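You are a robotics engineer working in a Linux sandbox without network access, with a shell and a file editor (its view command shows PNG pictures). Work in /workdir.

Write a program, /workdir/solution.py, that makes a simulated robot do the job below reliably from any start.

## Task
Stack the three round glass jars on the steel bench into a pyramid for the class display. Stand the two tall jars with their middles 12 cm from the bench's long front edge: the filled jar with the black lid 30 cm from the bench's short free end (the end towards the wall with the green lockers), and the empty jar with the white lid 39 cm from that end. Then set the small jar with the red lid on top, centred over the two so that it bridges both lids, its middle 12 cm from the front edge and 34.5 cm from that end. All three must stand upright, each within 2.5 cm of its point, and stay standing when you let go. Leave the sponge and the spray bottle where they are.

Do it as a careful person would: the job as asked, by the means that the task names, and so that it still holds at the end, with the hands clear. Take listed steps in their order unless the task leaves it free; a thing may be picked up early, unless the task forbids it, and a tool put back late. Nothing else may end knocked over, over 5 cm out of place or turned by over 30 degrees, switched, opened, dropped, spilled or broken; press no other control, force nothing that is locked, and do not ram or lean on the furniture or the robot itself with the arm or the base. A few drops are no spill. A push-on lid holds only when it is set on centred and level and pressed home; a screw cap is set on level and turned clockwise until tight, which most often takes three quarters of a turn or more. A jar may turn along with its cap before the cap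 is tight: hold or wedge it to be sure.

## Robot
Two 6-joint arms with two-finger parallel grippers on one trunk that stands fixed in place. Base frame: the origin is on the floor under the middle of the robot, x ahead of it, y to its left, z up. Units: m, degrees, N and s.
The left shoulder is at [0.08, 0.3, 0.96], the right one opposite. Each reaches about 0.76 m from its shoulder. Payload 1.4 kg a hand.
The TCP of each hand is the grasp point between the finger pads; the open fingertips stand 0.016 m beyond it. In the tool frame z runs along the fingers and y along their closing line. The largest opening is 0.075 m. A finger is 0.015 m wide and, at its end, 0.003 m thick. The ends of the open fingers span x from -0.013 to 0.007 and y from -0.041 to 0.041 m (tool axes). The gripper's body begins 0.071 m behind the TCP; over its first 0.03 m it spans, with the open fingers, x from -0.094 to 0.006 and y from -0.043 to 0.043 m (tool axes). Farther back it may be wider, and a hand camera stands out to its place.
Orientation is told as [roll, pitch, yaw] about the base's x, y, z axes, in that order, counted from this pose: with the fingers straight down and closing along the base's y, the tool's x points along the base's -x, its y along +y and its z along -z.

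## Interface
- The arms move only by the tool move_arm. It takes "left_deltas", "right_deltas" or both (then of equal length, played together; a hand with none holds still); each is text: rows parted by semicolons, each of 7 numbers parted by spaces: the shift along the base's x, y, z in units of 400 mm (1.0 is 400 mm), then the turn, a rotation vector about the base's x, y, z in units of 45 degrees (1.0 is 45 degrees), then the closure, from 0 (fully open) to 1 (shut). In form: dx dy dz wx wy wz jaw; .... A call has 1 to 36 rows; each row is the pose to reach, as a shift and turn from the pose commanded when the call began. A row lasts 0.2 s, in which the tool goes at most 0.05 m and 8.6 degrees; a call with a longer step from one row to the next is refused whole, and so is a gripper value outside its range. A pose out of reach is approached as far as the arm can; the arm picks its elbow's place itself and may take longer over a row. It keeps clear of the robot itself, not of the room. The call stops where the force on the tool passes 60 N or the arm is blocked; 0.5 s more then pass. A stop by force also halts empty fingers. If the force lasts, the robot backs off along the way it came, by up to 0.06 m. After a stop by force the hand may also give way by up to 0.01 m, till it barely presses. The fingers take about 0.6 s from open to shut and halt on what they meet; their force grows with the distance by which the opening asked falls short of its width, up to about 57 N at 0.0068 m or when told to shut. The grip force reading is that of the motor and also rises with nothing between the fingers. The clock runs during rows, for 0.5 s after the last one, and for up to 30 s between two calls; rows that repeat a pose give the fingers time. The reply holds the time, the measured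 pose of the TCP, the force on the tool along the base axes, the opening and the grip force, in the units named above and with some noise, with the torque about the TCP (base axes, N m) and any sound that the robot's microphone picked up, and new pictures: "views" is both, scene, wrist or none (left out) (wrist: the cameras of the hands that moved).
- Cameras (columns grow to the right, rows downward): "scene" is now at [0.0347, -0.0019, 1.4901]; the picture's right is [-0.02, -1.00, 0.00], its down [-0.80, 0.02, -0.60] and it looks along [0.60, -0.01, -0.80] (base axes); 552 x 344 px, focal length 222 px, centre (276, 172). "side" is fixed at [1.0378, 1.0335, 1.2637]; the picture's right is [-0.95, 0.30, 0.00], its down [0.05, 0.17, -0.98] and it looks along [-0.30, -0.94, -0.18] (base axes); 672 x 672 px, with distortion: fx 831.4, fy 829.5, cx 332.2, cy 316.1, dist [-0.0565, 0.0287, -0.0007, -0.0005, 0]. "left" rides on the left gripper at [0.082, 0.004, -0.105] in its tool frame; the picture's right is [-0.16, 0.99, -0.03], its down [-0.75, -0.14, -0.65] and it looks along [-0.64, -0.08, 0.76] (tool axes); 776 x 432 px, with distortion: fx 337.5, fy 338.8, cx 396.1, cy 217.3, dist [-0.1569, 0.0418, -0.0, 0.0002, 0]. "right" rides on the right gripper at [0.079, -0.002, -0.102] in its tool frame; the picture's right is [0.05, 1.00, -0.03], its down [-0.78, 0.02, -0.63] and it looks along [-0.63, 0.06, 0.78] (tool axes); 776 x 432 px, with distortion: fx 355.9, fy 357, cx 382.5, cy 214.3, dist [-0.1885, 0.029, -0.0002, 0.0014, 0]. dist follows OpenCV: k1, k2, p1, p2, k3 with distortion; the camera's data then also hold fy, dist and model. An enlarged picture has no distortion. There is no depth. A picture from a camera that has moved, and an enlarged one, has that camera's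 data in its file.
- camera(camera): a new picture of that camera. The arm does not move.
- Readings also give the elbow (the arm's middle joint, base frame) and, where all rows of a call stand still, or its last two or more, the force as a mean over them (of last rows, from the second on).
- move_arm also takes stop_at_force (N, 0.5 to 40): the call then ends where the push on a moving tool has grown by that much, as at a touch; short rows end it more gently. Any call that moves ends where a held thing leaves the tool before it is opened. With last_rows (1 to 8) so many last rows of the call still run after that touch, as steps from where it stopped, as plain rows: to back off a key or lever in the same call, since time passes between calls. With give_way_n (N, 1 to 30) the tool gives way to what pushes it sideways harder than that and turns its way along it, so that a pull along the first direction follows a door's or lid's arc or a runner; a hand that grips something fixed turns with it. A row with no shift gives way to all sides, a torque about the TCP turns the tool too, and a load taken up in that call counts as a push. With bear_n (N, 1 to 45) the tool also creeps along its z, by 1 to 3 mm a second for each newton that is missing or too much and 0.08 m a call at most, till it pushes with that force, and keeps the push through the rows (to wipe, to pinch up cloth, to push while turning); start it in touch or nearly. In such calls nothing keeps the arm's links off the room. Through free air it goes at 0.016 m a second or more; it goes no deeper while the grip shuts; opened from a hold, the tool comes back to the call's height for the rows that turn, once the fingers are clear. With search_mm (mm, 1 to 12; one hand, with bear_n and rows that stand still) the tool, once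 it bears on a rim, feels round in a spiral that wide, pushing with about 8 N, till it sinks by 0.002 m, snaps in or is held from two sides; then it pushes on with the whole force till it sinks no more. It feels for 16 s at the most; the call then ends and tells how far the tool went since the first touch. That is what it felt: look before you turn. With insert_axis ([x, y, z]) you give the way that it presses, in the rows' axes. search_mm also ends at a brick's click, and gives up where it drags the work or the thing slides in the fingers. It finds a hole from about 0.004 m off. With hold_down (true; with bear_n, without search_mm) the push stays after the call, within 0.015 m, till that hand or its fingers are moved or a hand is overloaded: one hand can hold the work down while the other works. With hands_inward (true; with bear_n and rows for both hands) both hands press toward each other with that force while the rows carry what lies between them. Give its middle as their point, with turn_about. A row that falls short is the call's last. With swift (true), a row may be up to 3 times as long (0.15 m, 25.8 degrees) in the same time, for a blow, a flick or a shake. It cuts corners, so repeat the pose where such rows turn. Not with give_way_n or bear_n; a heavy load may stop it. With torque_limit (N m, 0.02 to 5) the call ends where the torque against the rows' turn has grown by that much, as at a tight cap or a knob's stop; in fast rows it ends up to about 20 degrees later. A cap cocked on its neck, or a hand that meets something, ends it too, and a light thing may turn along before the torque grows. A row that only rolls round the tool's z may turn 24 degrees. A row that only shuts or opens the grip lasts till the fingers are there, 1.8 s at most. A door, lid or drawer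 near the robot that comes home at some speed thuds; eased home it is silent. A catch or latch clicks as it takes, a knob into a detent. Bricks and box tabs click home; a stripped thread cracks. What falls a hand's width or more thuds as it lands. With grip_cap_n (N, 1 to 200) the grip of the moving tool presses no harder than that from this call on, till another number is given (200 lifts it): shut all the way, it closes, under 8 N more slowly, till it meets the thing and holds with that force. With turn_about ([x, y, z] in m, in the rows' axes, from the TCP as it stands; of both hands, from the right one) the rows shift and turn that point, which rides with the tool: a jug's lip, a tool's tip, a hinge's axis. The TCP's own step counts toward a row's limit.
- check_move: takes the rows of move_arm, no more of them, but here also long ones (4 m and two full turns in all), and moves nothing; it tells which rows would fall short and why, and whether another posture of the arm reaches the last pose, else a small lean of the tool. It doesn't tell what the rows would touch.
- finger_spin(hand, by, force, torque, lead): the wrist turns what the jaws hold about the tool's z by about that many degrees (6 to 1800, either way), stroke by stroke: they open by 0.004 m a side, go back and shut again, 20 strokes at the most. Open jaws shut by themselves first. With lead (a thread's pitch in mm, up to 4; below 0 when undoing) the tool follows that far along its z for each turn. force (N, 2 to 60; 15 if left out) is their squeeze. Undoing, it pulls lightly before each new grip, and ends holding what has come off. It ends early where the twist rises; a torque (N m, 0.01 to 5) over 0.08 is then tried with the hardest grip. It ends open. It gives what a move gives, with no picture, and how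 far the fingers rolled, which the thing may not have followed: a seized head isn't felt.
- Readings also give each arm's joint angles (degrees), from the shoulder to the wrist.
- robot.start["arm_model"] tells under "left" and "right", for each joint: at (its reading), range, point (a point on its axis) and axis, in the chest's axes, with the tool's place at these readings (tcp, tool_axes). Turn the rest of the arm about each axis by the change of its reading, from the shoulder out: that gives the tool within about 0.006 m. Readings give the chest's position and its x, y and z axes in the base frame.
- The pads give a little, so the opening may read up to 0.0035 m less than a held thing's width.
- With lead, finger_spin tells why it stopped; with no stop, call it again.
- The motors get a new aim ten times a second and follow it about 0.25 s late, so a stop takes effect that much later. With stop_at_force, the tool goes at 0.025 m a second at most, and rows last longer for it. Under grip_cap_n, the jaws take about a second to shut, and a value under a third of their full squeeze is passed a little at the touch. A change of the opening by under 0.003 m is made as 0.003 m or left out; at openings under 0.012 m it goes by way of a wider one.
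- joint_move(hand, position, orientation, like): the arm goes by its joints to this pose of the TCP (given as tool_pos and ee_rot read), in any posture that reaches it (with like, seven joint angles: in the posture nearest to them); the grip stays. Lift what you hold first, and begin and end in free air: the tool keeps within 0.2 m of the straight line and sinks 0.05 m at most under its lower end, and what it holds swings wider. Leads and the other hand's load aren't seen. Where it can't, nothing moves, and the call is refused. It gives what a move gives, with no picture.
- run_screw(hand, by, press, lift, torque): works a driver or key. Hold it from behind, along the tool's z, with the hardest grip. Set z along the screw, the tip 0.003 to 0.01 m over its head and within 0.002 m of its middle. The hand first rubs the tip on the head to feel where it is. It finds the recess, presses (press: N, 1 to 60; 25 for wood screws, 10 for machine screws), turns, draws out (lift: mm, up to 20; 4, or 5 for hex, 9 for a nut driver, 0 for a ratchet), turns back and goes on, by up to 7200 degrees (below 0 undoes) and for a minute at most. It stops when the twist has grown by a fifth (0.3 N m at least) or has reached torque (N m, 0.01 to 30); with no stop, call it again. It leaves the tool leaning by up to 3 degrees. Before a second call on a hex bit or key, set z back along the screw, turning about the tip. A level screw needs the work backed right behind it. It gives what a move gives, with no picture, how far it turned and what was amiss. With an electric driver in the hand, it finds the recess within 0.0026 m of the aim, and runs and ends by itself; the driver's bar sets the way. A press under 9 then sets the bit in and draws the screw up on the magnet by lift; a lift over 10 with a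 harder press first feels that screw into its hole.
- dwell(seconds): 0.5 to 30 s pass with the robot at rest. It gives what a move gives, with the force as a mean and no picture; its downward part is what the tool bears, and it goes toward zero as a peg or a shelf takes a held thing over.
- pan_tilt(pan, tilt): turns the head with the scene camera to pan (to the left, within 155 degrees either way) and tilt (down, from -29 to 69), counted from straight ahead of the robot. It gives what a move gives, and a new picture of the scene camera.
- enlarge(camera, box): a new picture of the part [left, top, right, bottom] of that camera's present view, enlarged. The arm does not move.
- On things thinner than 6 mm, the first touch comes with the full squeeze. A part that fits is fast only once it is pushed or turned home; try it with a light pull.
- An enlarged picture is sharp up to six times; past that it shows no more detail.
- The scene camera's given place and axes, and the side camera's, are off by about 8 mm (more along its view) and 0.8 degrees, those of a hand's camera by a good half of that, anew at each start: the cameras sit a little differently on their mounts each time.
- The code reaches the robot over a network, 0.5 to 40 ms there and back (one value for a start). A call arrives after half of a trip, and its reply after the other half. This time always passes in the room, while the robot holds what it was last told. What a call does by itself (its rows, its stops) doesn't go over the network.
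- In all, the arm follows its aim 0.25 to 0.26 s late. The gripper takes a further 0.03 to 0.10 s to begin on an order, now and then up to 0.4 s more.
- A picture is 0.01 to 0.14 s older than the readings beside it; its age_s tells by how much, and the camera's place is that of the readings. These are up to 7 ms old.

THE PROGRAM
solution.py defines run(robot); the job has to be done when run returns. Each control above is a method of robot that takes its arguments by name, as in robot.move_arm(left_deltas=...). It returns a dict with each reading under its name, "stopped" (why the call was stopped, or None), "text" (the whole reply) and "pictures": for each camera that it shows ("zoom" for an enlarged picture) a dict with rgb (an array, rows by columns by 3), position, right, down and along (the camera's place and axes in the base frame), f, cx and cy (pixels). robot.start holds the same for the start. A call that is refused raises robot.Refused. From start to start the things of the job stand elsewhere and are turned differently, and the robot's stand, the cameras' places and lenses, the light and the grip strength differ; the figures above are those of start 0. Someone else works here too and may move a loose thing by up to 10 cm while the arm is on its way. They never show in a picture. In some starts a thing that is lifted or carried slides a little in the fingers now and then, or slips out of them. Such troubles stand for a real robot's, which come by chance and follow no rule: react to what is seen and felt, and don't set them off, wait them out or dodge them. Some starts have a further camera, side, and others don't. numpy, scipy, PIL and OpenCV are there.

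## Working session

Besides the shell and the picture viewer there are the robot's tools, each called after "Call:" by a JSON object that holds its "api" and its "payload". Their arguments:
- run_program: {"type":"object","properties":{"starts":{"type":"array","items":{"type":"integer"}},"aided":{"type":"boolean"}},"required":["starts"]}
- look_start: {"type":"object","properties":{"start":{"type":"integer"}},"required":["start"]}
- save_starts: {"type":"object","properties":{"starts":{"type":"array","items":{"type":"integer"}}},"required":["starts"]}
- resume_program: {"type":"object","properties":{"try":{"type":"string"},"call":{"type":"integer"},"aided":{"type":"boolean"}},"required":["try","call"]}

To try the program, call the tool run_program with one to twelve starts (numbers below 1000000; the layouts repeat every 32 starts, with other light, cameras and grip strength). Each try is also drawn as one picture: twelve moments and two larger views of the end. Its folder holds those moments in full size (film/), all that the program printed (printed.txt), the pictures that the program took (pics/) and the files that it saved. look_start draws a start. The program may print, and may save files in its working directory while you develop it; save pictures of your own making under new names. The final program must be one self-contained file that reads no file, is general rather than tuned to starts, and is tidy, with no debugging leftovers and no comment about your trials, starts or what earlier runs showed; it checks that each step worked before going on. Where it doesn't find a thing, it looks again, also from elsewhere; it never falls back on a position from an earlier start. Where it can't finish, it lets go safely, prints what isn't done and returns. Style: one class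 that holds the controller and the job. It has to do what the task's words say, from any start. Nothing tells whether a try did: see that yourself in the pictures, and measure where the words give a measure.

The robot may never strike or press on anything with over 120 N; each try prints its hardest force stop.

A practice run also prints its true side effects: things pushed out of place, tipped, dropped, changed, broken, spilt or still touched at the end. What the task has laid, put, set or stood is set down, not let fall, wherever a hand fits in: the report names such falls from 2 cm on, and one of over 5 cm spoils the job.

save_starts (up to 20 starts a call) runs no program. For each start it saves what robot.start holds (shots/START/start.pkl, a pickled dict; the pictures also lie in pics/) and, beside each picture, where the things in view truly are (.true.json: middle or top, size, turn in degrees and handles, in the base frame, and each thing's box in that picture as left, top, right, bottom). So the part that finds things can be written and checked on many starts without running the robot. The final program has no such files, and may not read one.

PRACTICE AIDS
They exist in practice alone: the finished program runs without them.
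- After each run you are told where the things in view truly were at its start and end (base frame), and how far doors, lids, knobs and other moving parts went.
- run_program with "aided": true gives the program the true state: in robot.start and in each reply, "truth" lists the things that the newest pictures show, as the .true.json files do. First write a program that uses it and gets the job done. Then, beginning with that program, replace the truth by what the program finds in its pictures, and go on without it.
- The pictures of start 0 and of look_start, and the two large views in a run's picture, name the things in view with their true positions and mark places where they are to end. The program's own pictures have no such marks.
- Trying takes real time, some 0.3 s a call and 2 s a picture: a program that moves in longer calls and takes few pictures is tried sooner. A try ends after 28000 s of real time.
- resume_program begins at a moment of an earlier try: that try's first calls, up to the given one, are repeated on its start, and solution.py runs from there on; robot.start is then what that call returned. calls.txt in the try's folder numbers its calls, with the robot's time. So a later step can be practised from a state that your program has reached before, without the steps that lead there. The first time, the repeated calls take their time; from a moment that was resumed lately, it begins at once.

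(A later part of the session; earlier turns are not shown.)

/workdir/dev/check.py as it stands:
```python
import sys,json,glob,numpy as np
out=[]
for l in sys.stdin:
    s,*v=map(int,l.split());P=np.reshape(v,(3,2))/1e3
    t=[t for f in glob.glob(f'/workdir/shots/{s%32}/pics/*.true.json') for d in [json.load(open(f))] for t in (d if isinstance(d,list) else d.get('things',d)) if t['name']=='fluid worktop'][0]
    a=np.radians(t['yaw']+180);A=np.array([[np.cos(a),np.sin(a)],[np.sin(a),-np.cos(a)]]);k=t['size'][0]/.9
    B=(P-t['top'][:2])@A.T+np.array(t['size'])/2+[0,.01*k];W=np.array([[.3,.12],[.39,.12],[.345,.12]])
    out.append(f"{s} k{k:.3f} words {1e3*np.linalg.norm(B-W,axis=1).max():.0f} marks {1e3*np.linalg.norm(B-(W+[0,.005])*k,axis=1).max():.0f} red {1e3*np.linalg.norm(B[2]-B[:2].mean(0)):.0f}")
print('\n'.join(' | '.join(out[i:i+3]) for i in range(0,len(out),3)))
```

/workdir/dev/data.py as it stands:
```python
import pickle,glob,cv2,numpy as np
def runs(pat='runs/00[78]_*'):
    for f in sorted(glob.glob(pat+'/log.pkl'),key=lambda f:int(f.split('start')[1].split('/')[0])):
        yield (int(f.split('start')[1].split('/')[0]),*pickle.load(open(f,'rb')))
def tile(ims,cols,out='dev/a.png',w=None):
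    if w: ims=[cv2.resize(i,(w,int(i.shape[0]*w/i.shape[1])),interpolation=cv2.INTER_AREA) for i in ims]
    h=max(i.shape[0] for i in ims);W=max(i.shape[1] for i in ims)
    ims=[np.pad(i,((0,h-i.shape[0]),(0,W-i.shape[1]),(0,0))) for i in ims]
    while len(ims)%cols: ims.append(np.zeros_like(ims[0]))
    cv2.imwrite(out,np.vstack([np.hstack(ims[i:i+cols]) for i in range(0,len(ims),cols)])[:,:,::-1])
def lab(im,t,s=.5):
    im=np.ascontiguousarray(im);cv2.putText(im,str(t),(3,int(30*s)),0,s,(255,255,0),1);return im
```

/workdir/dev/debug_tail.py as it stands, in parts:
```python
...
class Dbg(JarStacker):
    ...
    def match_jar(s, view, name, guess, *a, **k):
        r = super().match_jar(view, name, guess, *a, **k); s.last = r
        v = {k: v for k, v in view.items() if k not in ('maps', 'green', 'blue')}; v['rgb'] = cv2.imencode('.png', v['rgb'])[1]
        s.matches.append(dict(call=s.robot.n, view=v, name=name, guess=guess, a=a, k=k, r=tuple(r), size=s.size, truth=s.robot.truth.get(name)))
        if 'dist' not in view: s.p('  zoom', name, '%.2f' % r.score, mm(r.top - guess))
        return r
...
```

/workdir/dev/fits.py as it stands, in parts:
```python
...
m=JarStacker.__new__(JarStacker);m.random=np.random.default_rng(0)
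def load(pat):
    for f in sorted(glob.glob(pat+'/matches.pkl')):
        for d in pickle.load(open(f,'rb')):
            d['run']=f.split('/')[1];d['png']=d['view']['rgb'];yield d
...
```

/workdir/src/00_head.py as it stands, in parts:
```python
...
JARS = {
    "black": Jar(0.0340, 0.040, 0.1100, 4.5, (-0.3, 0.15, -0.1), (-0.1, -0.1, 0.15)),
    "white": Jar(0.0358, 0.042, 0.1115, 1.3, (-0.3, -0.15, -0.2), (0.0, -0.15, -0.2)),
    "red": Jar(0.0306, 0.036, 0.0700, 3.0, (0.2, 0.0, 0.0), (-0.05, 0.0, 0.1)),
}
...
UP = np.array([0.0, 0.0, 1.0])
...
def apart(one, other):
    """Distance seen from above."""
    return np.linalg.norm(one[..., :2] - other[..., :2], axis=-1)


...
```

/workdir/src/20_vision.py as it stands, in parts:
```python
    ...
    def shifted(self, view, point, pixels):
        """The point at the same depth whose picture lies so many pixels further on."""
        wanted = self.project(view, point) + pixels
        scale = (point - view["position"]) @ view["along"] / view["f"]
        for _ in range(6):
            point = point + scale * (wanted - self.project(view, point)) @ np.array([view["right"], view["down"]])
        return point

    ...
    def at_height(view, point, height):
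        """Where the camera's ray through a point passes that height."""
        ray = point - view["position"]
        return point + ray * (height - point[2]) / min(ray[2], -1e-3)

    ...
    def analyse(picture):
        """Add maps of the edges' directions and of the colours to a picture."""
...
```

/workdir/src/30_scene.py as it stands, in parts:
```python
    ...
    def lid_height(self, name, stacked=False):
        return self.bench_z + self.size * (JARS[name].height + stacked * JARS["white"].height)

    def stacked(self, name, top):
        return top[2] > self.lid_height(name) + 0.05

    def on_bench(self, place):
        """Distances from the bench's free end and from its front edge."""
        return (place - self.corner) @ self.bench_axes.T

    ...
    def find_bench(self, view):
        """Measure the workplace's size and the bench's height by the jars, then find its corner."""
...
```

Call:
{"api": "run_program", "payload": {"starts": [20,21,22,23,24,25,26,27,28,29,30,31]}}

```text
start 20: the program ran to its end; ended at 178 s after 147 calls; force stops 0; side effects: none; picture: runs/026_start20/film.png
truly, at the start (base frame, m): specimen jar middle [0.679, -0.112, 0.943], turned -84.0 degrees; fluid worktop top [0.709, 0.106, 0.888], turned -86.0 degrees; screw-top jar middle [0.631, 0.12, 0.942], turned -95.0 degrees; specimen jar middle [0.504, 0.203, 0.923], turned 162.0 degrees; sponge middle [0.545, -0.21, 0.905]; wetting fluid bottle middle [0.523, 0.273, 0.606], turned -138.0 degrees; lid middle [0.631, 0.12, 0.992], turned -95.0 degrees; wetting fluid bottle middle [0.53, 0.429, 0.606], turned -38.0 degrees; fluid cupboard left door middle [0.347, 0.309, 0.484], turned to 11.9 degrees (shut 0.0, open 100.0); phenoxy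 mix bottle middle [0.529, 0.1, 0.606], turned -77.0 degrees; fluid cupboard right door middle [0.361, -0.148, 0.484], turned to 16.1 degrees (shut 0.0, open 100.0); glycerol bottle middle [0.604, -0.192, 0.606], turned -59.0 degrees; fluid pump outlet valve middle [0.535, 0.611, 1.108], turned to -0.0 degrees (shut 0.0, open 90.0)
truly, at the end (base frame, m): specimen jar middle [0.497, -0.056, 0.943], turned -78.0 degrees; fluid worktop top [0.709, 0.106, 0.888], turned -86.0 degrees; screw-top jar middle [0.49, 0.04, 0.942], turned -116.0 degrees; specimen jar middle [0.492, -0.007, 1.034], turned 149.0 degrees; fluid pump outlet valve middle [0.535, 0.611, 1.108], turned to -0.0 degrees (shut 0.0, open 90.0); sponge middle [0.545, -0.21, 0.905]
truly, parts that move: fluid cupboard left door turns from 0 (shut) to 100 (open) degrees: 11.9 at the start, 11.9 to 11.9 on the way, 11.9 at the end; fluid cupboard right door turns from 0 (shut) to 100 (open) degrees: 16.1 at the start, 16.1 to 16.1 on the way, 16.1 at the end; fluid pump outlet valve turns from 0 (shut) to 90 (open) degrees: -0 at the start, -0 to -0 on the way, -0 at the end; second disinfectant bottle trigger turns from 0 (shut) to 20 (open) degrees: -0 at the start, -0 to -0 on the way, -0 at the end
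The pyramid stands.

start 21: the program ran to its end; ended at 170 s after 134 calls; force stops 0; side effects: none; picture: runs/026_start21/film.png
truly, at the start (base frame, m): specimen jar middle [0.636, -0.132, 0.93], turned -95.0 degrees; fluid worktop top [0.738, -0.011, 0.875], turned -94.0 degrees; screw-top jar middle [0.657, -0.012, 0.929], turned -180.0 degrees; specimen jar middle [0.501, 0.068, 0.91], turned -164.0 degrees; sponge middle [0.546, -0.272, 0.891]; fluid pump outlet valve middle [0.637, 0.513, 1.095], turned to -0.0 degrees (shut 0.0, open 90.0); wetting fluid bottle middle [0.593, 0.187, 0.593], turned -64.0 degrees; glycerol bottle middle [0.569, -0.341, 0.593], turned -87.0 degrees; phenoxy mix bottle middle [0.55, -0.185, 0.593], turned -85.0 degrees; fluid pump switch middle [0.577, 0.673, 0.95], turned to -24.0 degrees (shut -24.0, open 24.0); lid middle [0.657, -0.012, 0.979], turned -180.0 degrees; fluid cupboard left door middle [0.455, 0.235, 0.47], turned to 0.0 degrees (shut 0.0, open 100.0); phenoxy mix bottle middle [0.562, 0.054, 0.593], turned -114.0 degrees; fluid cupboard right door middle [0.38, -0.211, 0.47], turned to 10.7 degrees (shut 0.0, open 100.0)
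truly, at the end (base frame, m): specimen jar middle [0.508, -0.141, 0.93], turned -95.0 degrees; fluid worktop top [0.738, -0.011, 0.875], turned -94.0 degrees; screw-top jar middle [0.516, -0.052, 0.929], turned 168.0 degrees; specimen jar middle [0.514, -0.097, 1.021], turned -171.0 degrees; sponge middle [0.546, -0.272, 0.891]; fluid pump outlet valve middle [0.637, 0.513, 1.095], turned to -0.0 degrees (shut 0.0, open 90.0)
truly, parts that move: fluid pump outlet valve turns from 0 (shut) to 90 (open) degrees: -0 at the start, -0 to -0 on the way, -0 at the end; fluid pump switch turns from -24 (shut) to 24 (open) degrees: -24 at the start, -24 to -24 on the way, -24 at the end; fluid cupboard left door turns from 0 (shut) to 100 (open) degrees: 0 at the start, 0 to 0 on the way, 0 at the end; fluid cupboard right door turns from 0 (shut) to 100 (open) degrees: 10.7 at the start, 10.7 to 10.7 on the way, 10.7 at the end; second disinfectant bottle trigger turns from 0 (shut) to 20 (open) degrees: -0 at the start, -0 to -0 on the way, -0 at the end
The pyramid stands.

start 22: the program ran to its end; ended at 297 s after 244 calls; force stops 0; side effects: none; picture: runs/026_start22/film.png
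truly, at the start (base frame, m): specimen jar middle [0.706, -0.106, 0.932], turned 88.0 degrees; fluid worktop top [0.752, 0.019, 0.877], turned -93.0 degrees; screw-top jar middle [0.687, 0.021, 0.931], turned -98.0 degrees; specimen jar middle [0.556, 0.063, 0.912], turned -93.0 degrees; sponge middle [0.5, -0.271, 0.893]; wetting fluid bottle middle [0.594, 0.213, 0.595], turned -120.0 degrees; fluid pump outlet valve middle [0.635, 0.54, 1.097], turned to -0.0 degrees (shut 0.0, open 90.0); lid middle [0.687, 0.021, 0.981], turned -98.0 degrees; fluid cupboard left door middle [0.461, 0.256, 0.472], turned to 0.0 degrees (shut 0.0, open 100.0); phenoxy mix bottle middle [0.562, -0.153, 0.595], turned -88.0 degrees; fluid pump switch middle [0.569, 0.698, 0.951], turned to -24.0 degrees (shut -24.0, open 24.0); fluid cupboard right door middle [0.41, -0.191, 0.472], turned to 8.0 degrees (shut 0.0, open 100.0); phenoxy mix bottle middle [0.611, 0.055, 0.595], turned -91.0 degrees
truly, at the end (base frame, m): specimen jar middle [0.53, -0.118, 0.932], turned 88.0 degrees; fluid worktop top [0.752, 0.019, 0.877], turned -93.0 degrees; screw-top jar middle [0.537, -0.026, 0.931], turned -120.0 degrees; specimen jar middle [0.534, -0.072, 1.023], turned -99.0 degrees; sponge middle [0.5, -0.271, 0.893]; fluid pump outlet valve middle [0.635, 0.54, 1.097], turned to -0.0 degrees (shut 0.0, open 90.0)
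truly, parts that move: fluid pump outlet valve turns from 0 (shut) to 90 (open) degrees: -0 at the start, -0 to -0 on the way, -0 at the end; fluid cupboard left door turns from 0 (shut) to 100 (open) degrees: 0 at the start, 0 to 0 on the way, 0 at the end; fluid pump switch turns from -24 (shut) to 24 (open) degrees: -24 at the start, -24 to -24 on the way, -24 at the end; fluid cupboard right door turns from 0 (shut) to 100 (open) degrees: 8 at the start, 8 to 8 on the way, 8 at the end; second disinfectant bottle trigger turns from 0 (shut) to 20 (open) degrees: -0 at the start, -0 to -0 on the way, -0 at the end
The pyramid stands.

start 23: the program ran to its end; ended at 193 s after 158 calls; force stops 0; side effects: none; picture: runs/026_start23/film.png
truly, at the start (base frame, m): specimen jar middle [0.661, -0.015, 0.944], turned -4.0 degrees; fluid worktop top [0.734, 0.157, 0.89], turned -83.0 degrees; screw-top jar middle [0.664, 0.158, 0.943], turned -83.0 degrees; specimen jar middle [0.525, 0.18, 0.924], turned -5.0 degrees; sponge middle [0.587, -0.164, 0.906]; wetting fluid bottle middle [0.532, 0.427, 0.607], turned -54.0 degrees; wetting fluid bottle middle [0.566, 0.267, 0.607], turned -80.0 degrees; lid middle [0.664, 0.158, 0.993], turned -83.0 degrees; fluid cupboard left door middle [0.408, 0.343, 0.485], turned to 0.0 degrees (shut 0.0, open 100.0); glycerol bottle middle [0.655, -0.155, 0.607], turned -113.0 degrees; disinfectant bottle middle [0.773, -0.124, 1.024], turned -124.0 degrees; phenoxy mix bottle middle [0.569, -0.039, 0.607], turned -152.0 degrees; phenoxy mix bottle middle [0.564, 0.106, 0.607], turned -66.0 degrees; fluid cupboard right door middle [0.425, -0.108, 0.485], turned to 9.9 degrees (shut 0.0, open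 100.0)
truly, at the end (base frame, m): specimen jar middle [0.533, -0.015, 0.944], turned -4.0 degrees; fluid worktop top [0.734, 0.157, 0.89], turned -83.0 degrees; screw-top jar middle [0.525, 0.076, 0.944], turned -83.0 degrees; specimen jar middle [0.531, 0.034, 1.036], turned -12.0 degrees; fluid pump outlet valve middle [0.533, 0.651, 1.109], turned to -0.0 degrees (shut 0.0, open 90.0); lid middle [0.525, 0.076, 0.993], turned -83.0 degrees
truly, parts that move: fluid cupboard left door turns from 0 (shut) to 100 (open) degrees: 0 at the start, 0 to 0 on the way, 0 at the end; fluid cupboard right door turns from 0 (shut) to 100 (open) degrees: 9.9 at the start, 9.9 to 9.9 on the way, 9.9 at the end; fluid pump outlet valve turns from 0 (shut) to 90 (open) degrees: -0 at the start, -0 to -0 on the way, -0 at the end; second disinfectant bottle trigger turns from 0 (shut) to 20 (open) degrees: -0 at the start, -0 to -0 on the way, -0 at the end
The pyramid stands.

start 24: the program ran to its end; ended at 299 s after 239 calls; force stops 0; side effects: none; picture: runs/026_start24/film.png
truly, at the start (base frame, m): specimen jar middle [0.646, -0.17, 0.931], turned -129.0 degrees; fluid worktop top [0.786, -0.09, 0.876], turned -129.0 degrees; screw-top jar middle [0.736, -0.06, 0.93], turned -118.0 degrees; specimen jar middle [0.706, 0.071, 0.911], turned 42.0 degrees; sponge middle [0.438, -0.238, 0.893]; disinfectant bottle middle [0.64, -0.331, 1.011], turned -140.0 degrees; second disinfectant bottle trigger middle [0.668, -0.308, 1.102], turned to -0.0 degrees (shut 0.0, open 20.0)
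truly, at the end (base frame, m): specimen jar middle [0.527, -0.066, 0.931], turned -123.0 degrees; fluid worktop top [0.786, -0.09, 0.876], turned -129.0 degrees; screw-top jar middle [0.577, 0.006, 0.93], turned -116.0 degrees; specimen jar middle [0.549, -0.031, 1.022], turned 26.0 degrees; sponge middle [0.438, -0.238, 0.893]; disinfectant bottle middle [0.64, -0.331, 1.011], turned -140.0 degrees; second disinfectant bottle trigger middle [0.668, -0.308, 1.102], turned to -0.0 degrees (shut 0.0, open 20.0)
truly, parts that move: second disinfectant bottle trigger turns from 0 (shut) to 20 (open) degrees: -0 at the start, -0 to -0 on the way, -0 at the end
The pyramid stands.

start 25: the program ran to its end; ended at 429 s after 317 calls; force stops 0; side effects: none; picture: runs/026_start25/film.png
truly, at the start (base frame, m): specimen jar middle [0.794, -0.064, 0.958], turned 178.0 degrees; fluid worktop top [0.826, 0.053, 0.902], turned -85.0 degrees; screw-top jar middle [0.798, 0.082, 0.956], turned -89.0 degrees; specimen jar middle [0.625, 0.141, 0.937], turned 2.0 degrees; sponge middle [0.615, -0.283, 0.918]; wetting fluid bottle middle [0.61, 0.339, 0.615], turned -88.0 degrees; fluid cupboard left door middle [0.466, 0.251, 0.49], turned to 8.8 degrees (shut 0.0, open 100.0); wetting fluid bottle middle [0.667, 0.177, 0.615], turned -89.0 degrees; fluid cupboard right door middle [0.518, -0.203, 0.49], turned to 5.9 degrees (shut 0.0, open 100.0); fluid pump outlet valve middle [0.638, 0.562, 1.125], turned to -0.0 degrees (shut 0.0, open 90.0)
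truly, at the end (base frame, m): specimen jar middle [0.618, -0.116, 0.958], turned 177.0 degrees; fluid worktop top [0.826, 0.053, 0.902], turned -85.0 degrees; screw-top jar middle [0.607, -0.02, 0.956], turned -97.0 degrees; specimen jar middle [0.61, -0.069, 1.05], turned 17.0 degrees; fluid pump outlet valve middle [0.638, 0.562, 1.125], turned to -0.0 degrees (shut 0.0, open 90.0); sponge middle [0.615, -0.283, 0.918]
truly, parts that move: fluid cupboard left door turns from 0 (shut) to 100 (open) degrees: 8.8 at the start, 8.8 to 8.8 on the way, 8.8 at the end; fluid cupboard right door turns from 0 (shut) to 100 (open) degrees: 5.9 at the start, 5.9 to 5.9 on the way, 5.9 at the end; fluid pump outlet valve turns from 0 (shut) to 90 (open) degrees: -0 at the start, -0 to -0 on the way, -0 at the end; second disinfectant bottle trigger turns from 0 (shut) to 20 (open) degrees: -0 at the start, -0 to -0 on the way, -0 at the end; fluid pump switch turns from -24 (shut) to 24 (open) degrees: -24 at the start, -24 to -24 on the way, -24 at the end
The pyramid stands.

start 26: the program ran to its end; ended at 168 s after 133 calls; force stops 0; side effects: none; picture: runs/026_start26/film.png
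truly, at the start (base frame, m): specimen jar middle [0.638, -0.081, 0.933], turned -10.0 degrees; fluid worktop top [0.744, 0.019, 0.878], turned -93.0 degrees; screw-top jar middle [0.63, 0.059, 0.932], turned 0.0 degrees; specimen jar middle [0.529, 0.098, 0.913], turned 164.0 degrees; sponge middle [0.597, -0.242, 0.894]; lid middle [0.63, 0.059, 0.982], turned 0.0 degrees; wetting fluid bottle middle [0.598, 0.383, 0.596], turned -88.0 degrees; wetting fluid bottle middle [0.599, 0.161, 0.596], turned -72.0 degrees; fluid pump outlet valve middle [0.63, 0.541, 1.098], turned to -0.0 degrees (shut 0.0, open 90.0); fluid cupboard left door middle [0.424, 0.261, 0.473], turned to 7.9 degrees (shut 0.0, open 100.0); glycerol bottle middle [0.586, -0.341, 0.596], turned -93.0 degrees; fluid cupboard right door middle [0.392, -0.189, 0.473], turned to 10.3 degrees (shut 0.0, open 100.0)
truly, at the end (base frame, m): specimen jar middle [0.518, -0.114, 0.933], turned -10.0 degrees; fluid worktop top [0.744, 0.019, 0.878], turned -93.0 degrees; screw-top jar middle [0.524, -0.024, 0.932], turned 6.0 degrees; specimen jar middle [0.519, -0.07, 1.024], turned 157.0 degrees; fluid pump outlet valve middle [0.63, 0.541, 1.098], turned to -0.0 degrees (shut 0.0, open 90.0)
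truly, parts that move: fluid pump outlet valve turns from 0 (shut) to 90 (open) degrees: -0 at the start, -0 to -0 on the way, -0 at the end; fluid cupboard left door turns from 0 (shut) to 100 (open) degrees: 7.9 at the start, 7.9 to 7.9 on the way, 7.9 at the end; fluid cupboard right door turns from 0 (shut) to 100 (open) degrees: 10.3 at the start, 10.3 to 10.3 on the way, 10.3 at the end; second disinfectant bottle trigger turns from 0 (shut) to 20 (open) degrees: -0 at the start, -0 to -0 on the way, -0 at the end
The pyramid stands.

start 27: the program ran to its end; ended at 225 s after 184 calls; force stops 0; side effects: none; picture: runs/026_start27/film.png
truly, at the start (base frame, m): specimen jar middle [0.654, -0.152, 0.937], turned -179.0 degrees; fluid worktop top [0.715, 0.024, 0.882], turned -93.0 degrees; screw-top jar middle [0.658, 0.071, 0.936], turned 177.0 degrees; specimen jar middle [0.516, 0.099, 0.917], turned -48.0 degrees; sponge middle [0.524, -0.301, 0.899]; glycerol bottle middle [0.562, -0.337, 0.6], turned -76.0 degrees; wetting fluid bottle middle [0.578, 0.38, 0.6], turned -27.0 degrees; fluid cupboard left door middle [0.379, 0.266, 0.478], turned to 11.7 degrees (shut 0.0, open 100.0); fluid cupboard right door middle [0.358, -0.188, 0.478], turned to 12.0 degrees (shut 0.0, open 100.0); disinfectant bottle middle [0.721, -0.326, 1.017], turned -112.0 degrees; wetting fluid bottle middle [0.579, 0.173, 0.6], turned -149.0 degrees; table tag middle [0.45, 0.657, 0.693], turned -92.0 degrees; phenoxy mix bottle middle [0.583, -0.159, 0.6], turned -159.0 degrees; lid middle [0.658, 0.071, 0.986], turned 177.0 degrees; fluid pump outlet valve middle [0.598, 0.545, 1.102], turned to -0.0 degrees (shut 0.0, open 90.0)
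truly, at the end (base frame, m): specimen jar middle [0.486, -0.114, 0.937], turned -170.0 degrees; fluid worktop top [0.715, 0.024, 0.882], turned -93.0 degrees; screw-top jar middle [0.498, -0.024, 0.936], turned 148.0 degrees; specimen jar middle [0.493, -0.07, 1.028], turned -54.0 degrees; sponge middle [0.524, -0.301, 0.899]; fluid pump outlet valve middle [0.598, 0.545, 1.102], turned to -0.0 degrees (shut 0.0, open 90.0); fluid pump switch middle [0.533, 0.702, 0.957], turned to -24.0 degrees (shut -24.0, open 24.0)
truly, parts that move: fluid cupboard left door turns from 0 (shut) to 100 (open) degrees: 11.7 at the start, 11.7 to 11.7 on the way, 11.7 at the end; fluid cupboard right door turns from 0 (shut) to 100 (open) degrees: 12 at the start, 12 to 12 on the way, 12 at the end; fluid pump outlet valve turns from 0 (shut) to 90 (open) degrees: -0 at the start, -0 to -0 on the way, -0 at the end; fluid pump switch turns from -24 (shut) to 24 (open) degrees: -24 at the start, -24 to -24 on the way, -24 at the end; second disinfectant bottle trigger turns from 0 (shut) to 20 (open) degrees: -0 at the start, -0 to -0 on the way, -0 at the end
The pyramid stands.

start 28: the program ran to its end; ended at 196 s after 158 calls; force stops 0; side effects: none; picture: runs/026_start28/film.png
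truly, at the start (base frame, m): specimen jar middle [0.629, -0.119, 0.931], turned -4.0 degrees; fluid worktop top [0.72, 0.01, 0.876], turned -92.0 degrees; screw-top jar middle [0.639, 0.05, 0.93], turned -4.0 degrees; specimen jar middle [0.505, 0.127, 0.911], turned -174.0 degrees; sponge middle [0.58, -0.258, 0.893]; wetting fluid bottle middle [0.548, 0.314, 0.594], turned -60.0 degrees; phenoxy mix bottle middle [0.531, -0.155, 0.594], turned -92.0 degrees; fluid cupboard left door middle [0.366, 0.252, 0.472], turned to 15.8 degrees (shut 0.0, open 100.0); glycerol bottle middle [0.6, -0.272, 0.594], turned -69.0 degrees; lid middle [0.639, 0.05, 0.98], turned -4.0 degrees; fluid pump outlet valve middle [0.598, 0.529, 1.096], turned to -0.0 degrees (shut 0.0, open 90.0); fluid cupboard right door middle [0.412, -0.204, 0.472], turned to 0.0 degrees (shut 0.0, open 100.0); wetting fluid bottle middle [0.581, 0.143, 0.594], turned -59.0 degrees
truly, at the end (base frame, m): specimen jar middle [0.495, -0.133, 0.931], turned 1.0 degrees; fluid worktop top [0.72, 0.01, 0.876], turned -92.0 degrees; screw-top jar middle [0.497, -0.039, 0.93], turned -30.0 degrees; specimen jar middle [0.495, -0.084, 1.022], turned 179.0 degrees; fluid pump outlet valve middle [0.598, 0.529, 1.096], turned to -0.0 degrees (shut 0.0, open 90.0); fluid pump switch middle [0.53, 0.687, 0.951], turned to -24.0 degrees (shut -24.0, open 24.0); sponge middle [0.58, -0.258, 0.893]
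truly, parts that move: fluid cupboard left door turns from 0 (shut) to 100 (open) degrees: 15.8 at the start, 15.8 to 15.8 on the way, 15.8 at the end; fluid pump outlet valve turns from 0 (shut) to 90 (open) degrees: -0 at the start, -0 to -0 on the way, -0 at the end; fluid cupboard right door turns from 0 (shut) to 100 (open) degrees: 0 at the start, 0 to 0 on the way, 0 at the end; fluid pump switch turns from -24 (shut) to 24 (open) degrees: -24 at the start, -24 to -24 on the way, -24 at the end; second disinfectant bottle trigger turns from 0 (shut) to 20 (open) degrees: -0 at the start, -0 to -0 on the way, -0 at the end
The pyramid stands.

start 29: the program ran to its end; ended at 199 s after 156 calls; force stops 0; side effects: none; picture: runs/026_start29/film.png
truly, at the start (base frame, m): specimen jar middle [0.686, -0.02, 0.937], turned -11.0 degrees; fluid worktop top [0.736, 0.096, 0.882], turned -90.0 degrees; screw-top jar middle [0.682, 0.16, 0.936], turned 180.0 degrees; specimen jar middle [0.55, 0.238, 0.917], turned 113.0 degrees; sponge middle [0.6, -0.182, 0.899]; lid middle [0.682, 0.16, 0.986], turned 180.0 degrees; fluid cupboard left door middle [0.433, 0.318, 0.478], turned to 0.0 degrees (shut 0.0, open 100.0)
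truly, at the end (base frame, m): specimen jar middle [0.513, -0.059, 0.937], turned -11.0 degrees; fluid worktop top [0.736, 0.096, 0.882], turned -90.0 degrees; screw-top jar middle [0.517, 0.035, 0.937], turned 156.0 degrees; specimen jar middle [0.517, -0.01, 1.029], turned 107.0 degrees; fluid pump outlet valve middle [0.592, 0.61, 1.102], turned to -0.0 degrees (shut 0.0, open 90.0)
truly, parts that move: fluid cupboard left door turns from 0 (shut) to 100 (open) degrees: 0 at the start, 0 to 0 on the way, 0 at the end; fluid pump outlet valve turns from 0 (shut) to 90 (open) degrees: -0 at the start, -0 to -0 on the way, -0 at the end; second disinfectant bottle trigger turns from 0 (shut) to 20 (open) degrees: -0 at the start, -0 to -0 on the way, -0 at the end
The pyramid stands.

start 30: the program ran to its end; ended at 204 s after 167 calls; force stops 0; side effects: none; picture: runs/026_start30/film.png
truly, at the start (base frame, m): specimen jar middle [0.648, -0.088, 0.921], turned -93.0 degrees; fluid worktop top [0.714, 0.056, 0.867], turned -93.0 degrees; screw-top jar middle [0.63, 0.127, 0.92], turned -15.0 degrees; specimen jar middle [0.506, 0.217, 0.901], turned 170.0 degrees; sponge middle [0.532, -0.257, 0.883]; lid middle [0.63, 0.127, 0.969], turned -15.0 degrees; wetting fluid bottle middle [0.549, 0.391, 0.59], turned -82.0 degrees; wetting fluid bottle middle [0.575, 0.232, 0.59], turned -133.0 degrees; fluid cupboard left door middle [0.399, 0.294, 0.469], turned to 8.2 degrees (shut 0.0, open 100.0); glycerol bottle middle [0.597, -0.24, 0.59], turned -139.0 degrees; disinfectant bottle middle [0.73, -0.228, 0.999], turned -89.0 degrees; fluid cupboard right door middle [0.339, -0.153, 0.469], turned to 18.0 degrees (shut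 0.0, open 100.0); fluid pump outlet valve middle [0.603, 0.568, 1.083], turned to -0.0 degrees (shut 0.0, open 90.0)
truly, at the end (base frame, m): specimen jar middle [0.493, -0.071, 0.921], turned -92.0 degrees; fluid worktop top [0.714, 0.056, 0.867], turned -93.0 degrees; screw-top jar middle [0.5, 0.018, 0.92], turned -27.0 degrees; specimen jar middle [0.494, -0.025, 1.01], turned 164.0 degrees; fluid pump outlet valve middle [0.603, 0.568, 1.083], turned to -0.0 degrees (shut 0.0, open 90.0); sponge middle [0.532, -0.257, 0.883]
truly, parts that move: fluid cupboard left door turns from 0 (shut) to 100 (open) degrees: 8.2 at the start, 8.2 to 8.2 on the way, 8.2 at the end; fluid cupboard right door turns from 0 (shut) to 100 (open) degrees: 18 at the start, 18 to 18 on the way, 18 at the end; fluid pump outlet valve turns from 0 (shut) to 90 (open) degrees: -0 at the start, -0 to -0 on the way, -0 at the end; second disinfectant bottle trigger turns from 0 (shut) to 20 (open) degrees: -0 at the start, -0 to -0 on the way, -0 at the end
The pyramid stands.

start 31: the program ran to its end; ended at 187 s after 151 calls; force stops 0; side effects: none; picture: runs/026_start31/film.png
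truly, at the start (base frame, m): specimen jar middle [0.651, -0.162, 0.928], turned -95.0 degrees; fluid worktop top [0.668, 0.075, 0.873], turned -84.0 degrees; screw-top jar middle [0.597, 0.077, 0.927], turned -84.0 degrees; specimen jar middle [0.476, 0.108, 0.908], turned -24.0 degrees; sponge middle [0.5, -0.226, 0.889]; fluid pump outlet valve middle [0.472, 0.571, 1.093], turned to -0.0 degrees (shut 0.0, open 90.0); fluid pump switch middle [0.382, 0.717, 0.947], turned to -24.0 degrees (shut -24.0, open 24.0); table tag middle [0.326, 0.577, 0.683], turned 91.0 degrees; fluid pump pressure dial middle [0.371, 0.826, 0.958], turned to 0.0 degrees (shut 0.0, open 240.0); table tag middle [0.315, 0.66, 0.683], turned -83.0 degrees; fluid cupboard right door middle [0.394, -0.181, 0.468], turned to 0.0 degrees (shut 0.0, open 100.0)
truly, at the end (base frame, m): specimen jar middle [0.466, -0.099, 0.928], turned -88.0 degrees; fluid worktop top [0.668, 0.075, 0.873], turned -84.0 degrees; screw-top jar middle [0.461, -0.009, 0.927], turned -90.0 degrees; specimen jar middle [0.462, -0.055, 1.019], turned -31.0 degrees; fluid pump outlet valve middle [0.472, 0.571, 1.093], turned to -0.0 degrees (shut 0.0, open 90.0); sponge middle [0.5, -0.226, 0.889]
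truly, parts that move: fluid pump outlet valve turns from 0 (shut) to 90 (open) degrees: -0 at the start, -0 to -0 on the way, -0 at the end; fluid pump switch turns from -24 (shut) to 24 (open) degrees: -24 at the start, -24 to -24 on the way, -24 at the end; fluid pump pressure dial turns from 0 (shut) to 240 (open) degrees: 0 at the start, 0 to 0 on the way, 0 at the end; fluid cupboard right door turns from 0 (shut) to 100 (open) degrees: 0 at the start, 0 to 0 on the way, 0 at the end; second disinfectant bottle trigger turns from 0 (shut) to 20 (open) degrees: -0 at the start, -0 to -0 on the way, -0 at the end
The pyramid stands.
```

Call:
{"api": "save_starts", "payload": {"starts": [20,21,22,23,24,25,26,27,28,29,30,31]}}

```text
shots/20: start.pkl, pics/000_scene.true.json, pics/000_right.true.json, pics/000_left.true.json, pics/000_side.true.json
shots/21: start.pkl, pics/000_scene.true.json, pics/000_right.true.json, pics/000_left.true.json, pics/000_side.true.json
shots/22: start.pkl, pics/000_scene.true.json, pics/000_right.true.json, pics/000_left.true.json, pics/000_side.true.json
shots/23: start.pkl, pics/000_scene.true.json, pics/000_right.true.json, pics/000_left.true.json, pics/000_side.true.json
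shots/24: start.pkl, pics/000_scene.true.json, pics/000_right.true.json, pics/000_left.true.json, pics/000_side.true.json
shots/25: start.pkl, pics/000_scene.true.json, pics/000_right.true.json, pics/000_left.true.json, pics/000_side.true.json
shots/26: start.pkl, pics/000_scene.true.json, pics/000_right.true.json, pics/000_left.true.json, pics/000_side.true.json
shots/27: start.pkl, pics/000_scene.true.json, pics/000_right.true.json, pics/000_left.true.json, pics/000_side.true.json
shots/28: start.pkl, pics/000_scene.true.json, pics/000_right.true.json, pics/000_left.true.json, pics/000_side.true.json
shots/29: start.pkl, pics/000_scene.true.json, pics/000_right.true.json, pics/000_left.true.json, pics/000_side.true.json
shots/30: start.pkl, pics/000_scene.true.json, pics/000_right.true.json, pics/000_left.true.json, pics/000_side.true.json
shots/31: start.pkl, pics/000_scene.true.json, pics/000_right.true.json, pics/000_left.true.json, pics/000_side.true.json
```

```bash
cd /workdir && python3 dev/check.py <<'EOF'
20 497 -56 490 40 492 -7
21 508 -141 516 -52 514 -97
22 530 -118 537 -26 534 -72
23 533 -15 525 76 531 34
24 527 -66 577 6 549 -31
25 618 -116 607 -20 610 -69
26 518 -114 524 -24 519 -70
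27 486 -114 498 -24 493 -70
28 495 -133 497 -39 495 -84
29 513 -59 517 35 517 -10
30 493 -71 500 18 494 -25
31 466 -99 461 -9 462 -55
EOF
awk '{print $4,$5,$6}' runs/026_start2[245]/calls.txt | sort | uniq -c; for s in $(seq 20 31); do echo -n "$s:$(grep -c pan_tilt runs/026_start$s/calls.txt) "; done
```

```text
20 k1.000 words 10 marks 12 red 2 | 21 k1.000 words 4 marks 7 red 2 | 22 k1.000 words 9 marks 5 red 1
23 k1.000 words 8 marks 8 red 4 | 24 k1.000 words 7 marks 8 red 3 | 25 k1.017 words 14 marks 9 red 3
26 k1.000 words 6 marks 7 red 2 | 27 k1.000 words 6 marks 6 red 1 | 28 k1.000 words 4 marks 7 red 2
29 k1.000 words 6 marks 9 red 3 | 30 k0.982 words 5 marks 12 red 3 | 31 k1.000 words 6 marks 5 red 2
    132 camera  
     96 enlarge  
    552 move_arm  
     20 pan_tilt  
20:4 21:4 22:7 23:5 24:6 25:7 26:4 27:5 28:5 29:5 30:4 31:4 
```

View /workdir/runs/026_start25/film.png

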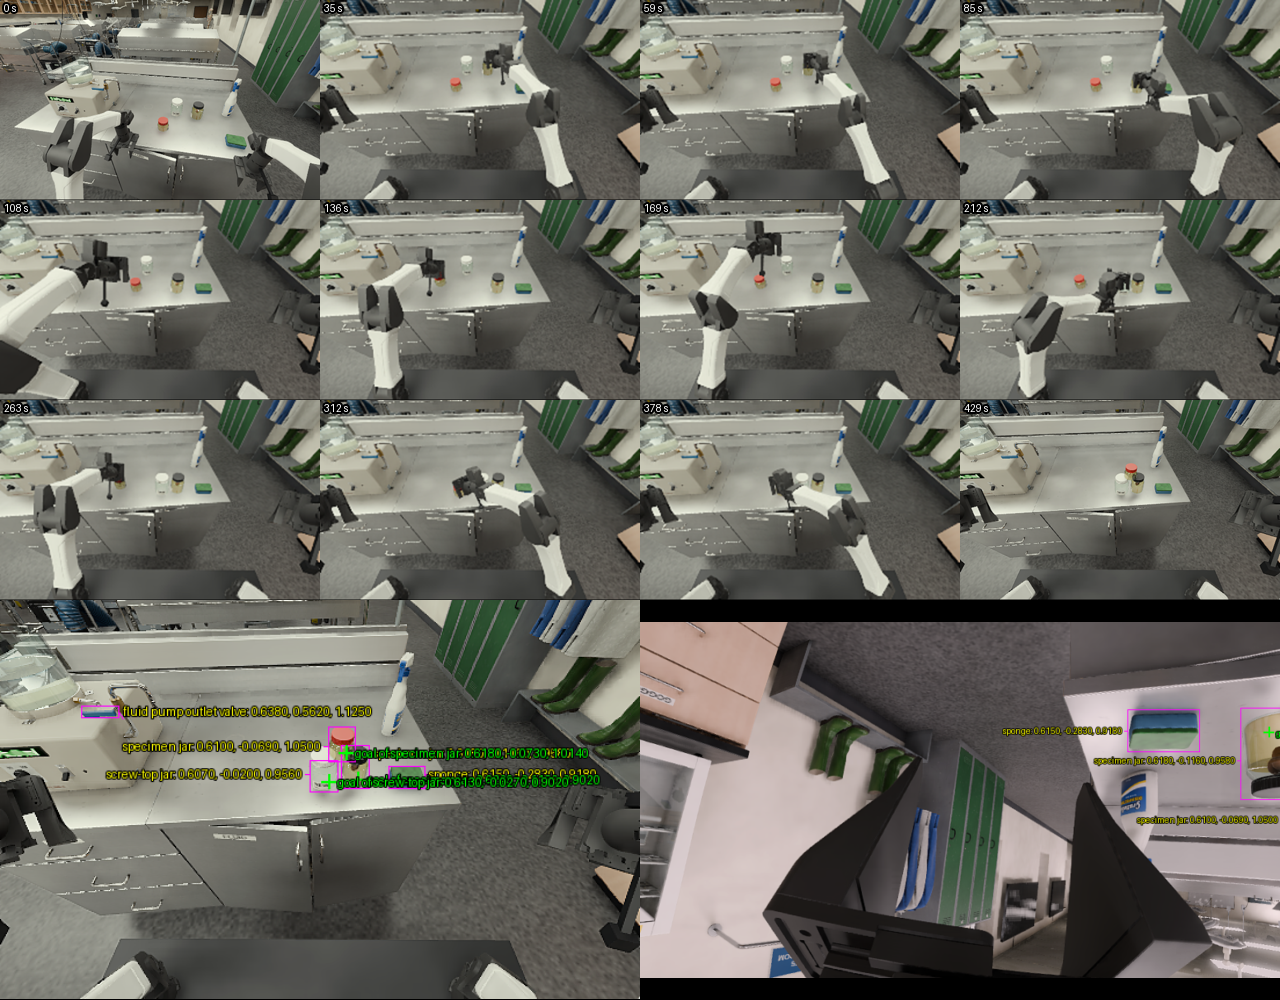

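```bash
cd /workdir && cat > dev/replay.py <<'EOF'
import sys,re,json,itertools;sys.path.insert(0,'dev')
from fits import *
def rd(f):
    v=json.load(open(f[:-3]+'json'));v['rgb']=cv2.imread(f)[...,::-1].copy();return m.analyse(v)
for R in sys.argv[1:]:
    L=[l.split()[3] for l in open(R+'/calls.txt')];F=[f for f in sorted(glob.glob(R+'/pics/*.png')) if '/000_' not in f]
    P=dict(zip([i for i,c in enumerate(L) if c!='move_arm'],F));S=[i for i,c in enumerate(L) if c=='pan_tilt']
    m.size=1;m.corner=None;m.tops={};m.bench_z=.88;out=[];last={};prev=None
    for i in S:
        j=i+1
        while j<len(L) and L[j]=='enlarge': j+=1
        Z=[rd(P[k]) for k in range(i+1,j)];v=rd(P[i]);tops={}
        for n in JARS:
            best=(0,None)
            for z in Z:
                for st in ((0,1) if n=='red' and m.corner is not None else (0,)):
                    c=m.shifted(z,z['position']+z['along'],[276-z['cx'],172-z['cy']]);h=JARS[n].height/2
                    g=m.at_height(z,c,m.lid_height(n,st)-h)+h*UP;r=m.match_jar(z,n,g,.025,.06 if m.corner is None else .02)
                    if r.score>best[0] and all(apart(r.top,t)>.03 for t in tops.values()): best=(r.score,r.top if m.corner is None else m.at_height(z,r.top,m.lid_height(n,st)))
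            tops[n]=best[1]
        m.tops=tops
        if m.corner is None: m.find_bench(v)
        if prev is not None:
            seq=''.join(c[0] for c in L[prev:i]);a,_,b=seq.partition('e')
            out.append(f"<{a.count('c')}looks "+''.join(k+str(len(list(g))) for k,g in itertools.groupby(_+b))+'>')
        out.append('['+' '.join(n[0]+'%.0f,%.0f'%tuple(m.on_bench(t)*1e3)+'^'*int(m.stacked(n,t)) for n,t in m.tops.items() if n not in last or apart(t,last[n])>.003)+']');last=dict(m.tops);prev=j
    print(R[5:],' '.join(out),flush=True)
EOF
(python3 dev/replay.py runs/026_start2[0-5] > /tmp/a.txt & python3 dev/replay.py runs/026_start2[6-9] runs/026_start3? > /tmp/b.txt; wait; cat /tmp/a.txt /tmp/b.txt)
```

```text
026_start20 [b234,298 w470,264 r560,142] <6looks e1m11c1m6e1m7> [b303,118] <11looks e1m8c1m7e1m7> [w399,117] <6looks e1m6c1m2c1m6e2m7> [r351,114^]
026_start21 [b322,247 w443,259 r511,98] <6looks e1m8c1m6e1m7> [b303,120] <6looks e1m8c1m7e1m7> [w391,122] <6looks e1m6c1m2c1m6e2m7> [r347,122^]
026_start22 [b320,296 w445,271 r480,140] <6looks e1m12c1m7e1m7> [b300,123] <8looks > [w441,264] <9looks e1m7c1m7e1m9e1m9e1m7> [w400,131] <6looks e1m8c1m6e1m7> [w390,127] <3looks > [r482,83] <6looks e1m6c1m2c1m6e2m7> [r345,124^]
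026_start23 [b286,247 w459,272 r497,136] <6looks e1m14c1m6e1m7> [b302,119] <7looks e1m8c1m6e1m7> [w394,123] <3looks > [r486,215] <7looks e1m6c1m2c1m6e2m7> [r349,122^]
026_start24 [b292,275 w433,278 r518,176] <2looks > [] <6looks e1m10c1m6e1m7> [b299,121] <10looks e1m10c1m8e1m10e1m7> [w416,253] <10looks e1m11c1m9e1m7> [w386,116] <7looks e1m7c1m3c1m6e1m9e2m7> [r337,116^]
026_start25 [b338,300 w482,316 r555,152] <6looks e1m23c1m6e1m8> [b302,123] <7looks e1m8c1m7e1m7> [r655,188] <9looks e1m8c1m10e1m9e1m7> [w395,122] <7looks e1m10c1m7e1m7> [r534,107] <7looks e1m7c1m21> [r522,118] <6looks e1m8c1m8c1m7e2m7> [w398,120 r347,117^]
026_start26 [b342,239 w482,222 r514,120] <6looks e1m8c1m7e1m7> [b302,120] <6looks e1m7c1m6e1m7> [w393,120] <6looks e1m6c1m2c1m6e2m7> [r346,116^]
026_start27 [b272,287 w495,281 r516,138] <6looks e1m7c1m6e1m9e1m7> [b302,118] <6looks e1m9> [w418,263] <8looks e1m7c1m6e1m7> [w392,123] <6looks e1m6c1m2c1m6e1m9e2m7> [r346,121^]
026_start28 [b318,253 w487,257 r560,120] <3looks > [b283,334] <6looks e1m7c1m6e1m7> [b300,119] <7looks e1m7c1m6e1m10e1m7> [w394,118] <6looks e1m5c1m2c1m6e2m7> [r348,116^]
026_start29 [b340,292 w520,287 r599,154] <2looks > [b336,351] <6looks e1m9c1m6e1m8> [b302,118] <6looks e1m7c1m6e1m7> [w397,120] <6looks e1m6c1m2c1m5e1m9e2m7> [r352,121^]
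026_start30 [b294,274 w508,246 r592,118] <6looks e1m12c1m7e1m7> [b304,120] <10looks e1m8c1m6e1m8e1m7> [w394,119] <7looks e1m6c1m2c1m6e1m9e2m7> [r348,119^]
026_start31 [b216,298 w460,271 r504,154] <6looks e1m8c1m6e1m7> [b298,121] <6looks e1m7c1m6e1m9e1m7> [w389,123] <6looks e1m5c1m2c1m5e1m10e2m7> [r342,120^]
```

```bash
cd /workdir && cmp solution.py dev/good_v3.py && echo same && wc -l solution.py && python -m py_compile solution.py && echo compiles && grep -nE "open\(|pickle|imwrite|truth|\.save|np\.load|DEBUG|debug" solution.py; grep -nE "^class |^def " solution.py; ls runs | tail -15
```

```text
same
991 solution.py
compiles
67:def unit(vector):
71:def turn(axes, angles):
75:def heading(yaw):
79:def attitude(yaw, dip):
84:def between(first, last, shares):
90:def apart(one, other):
95:def ramp(value, low, high):
99:class JarStacker:
990:def run(robot):
025_start142
025_start143
025_start170
026_start20
026_start21
026_start22
026_start23
026_start24
026_start25
026_start26
026_start27
026_start28
026_start29
026_start30
026_start31
```

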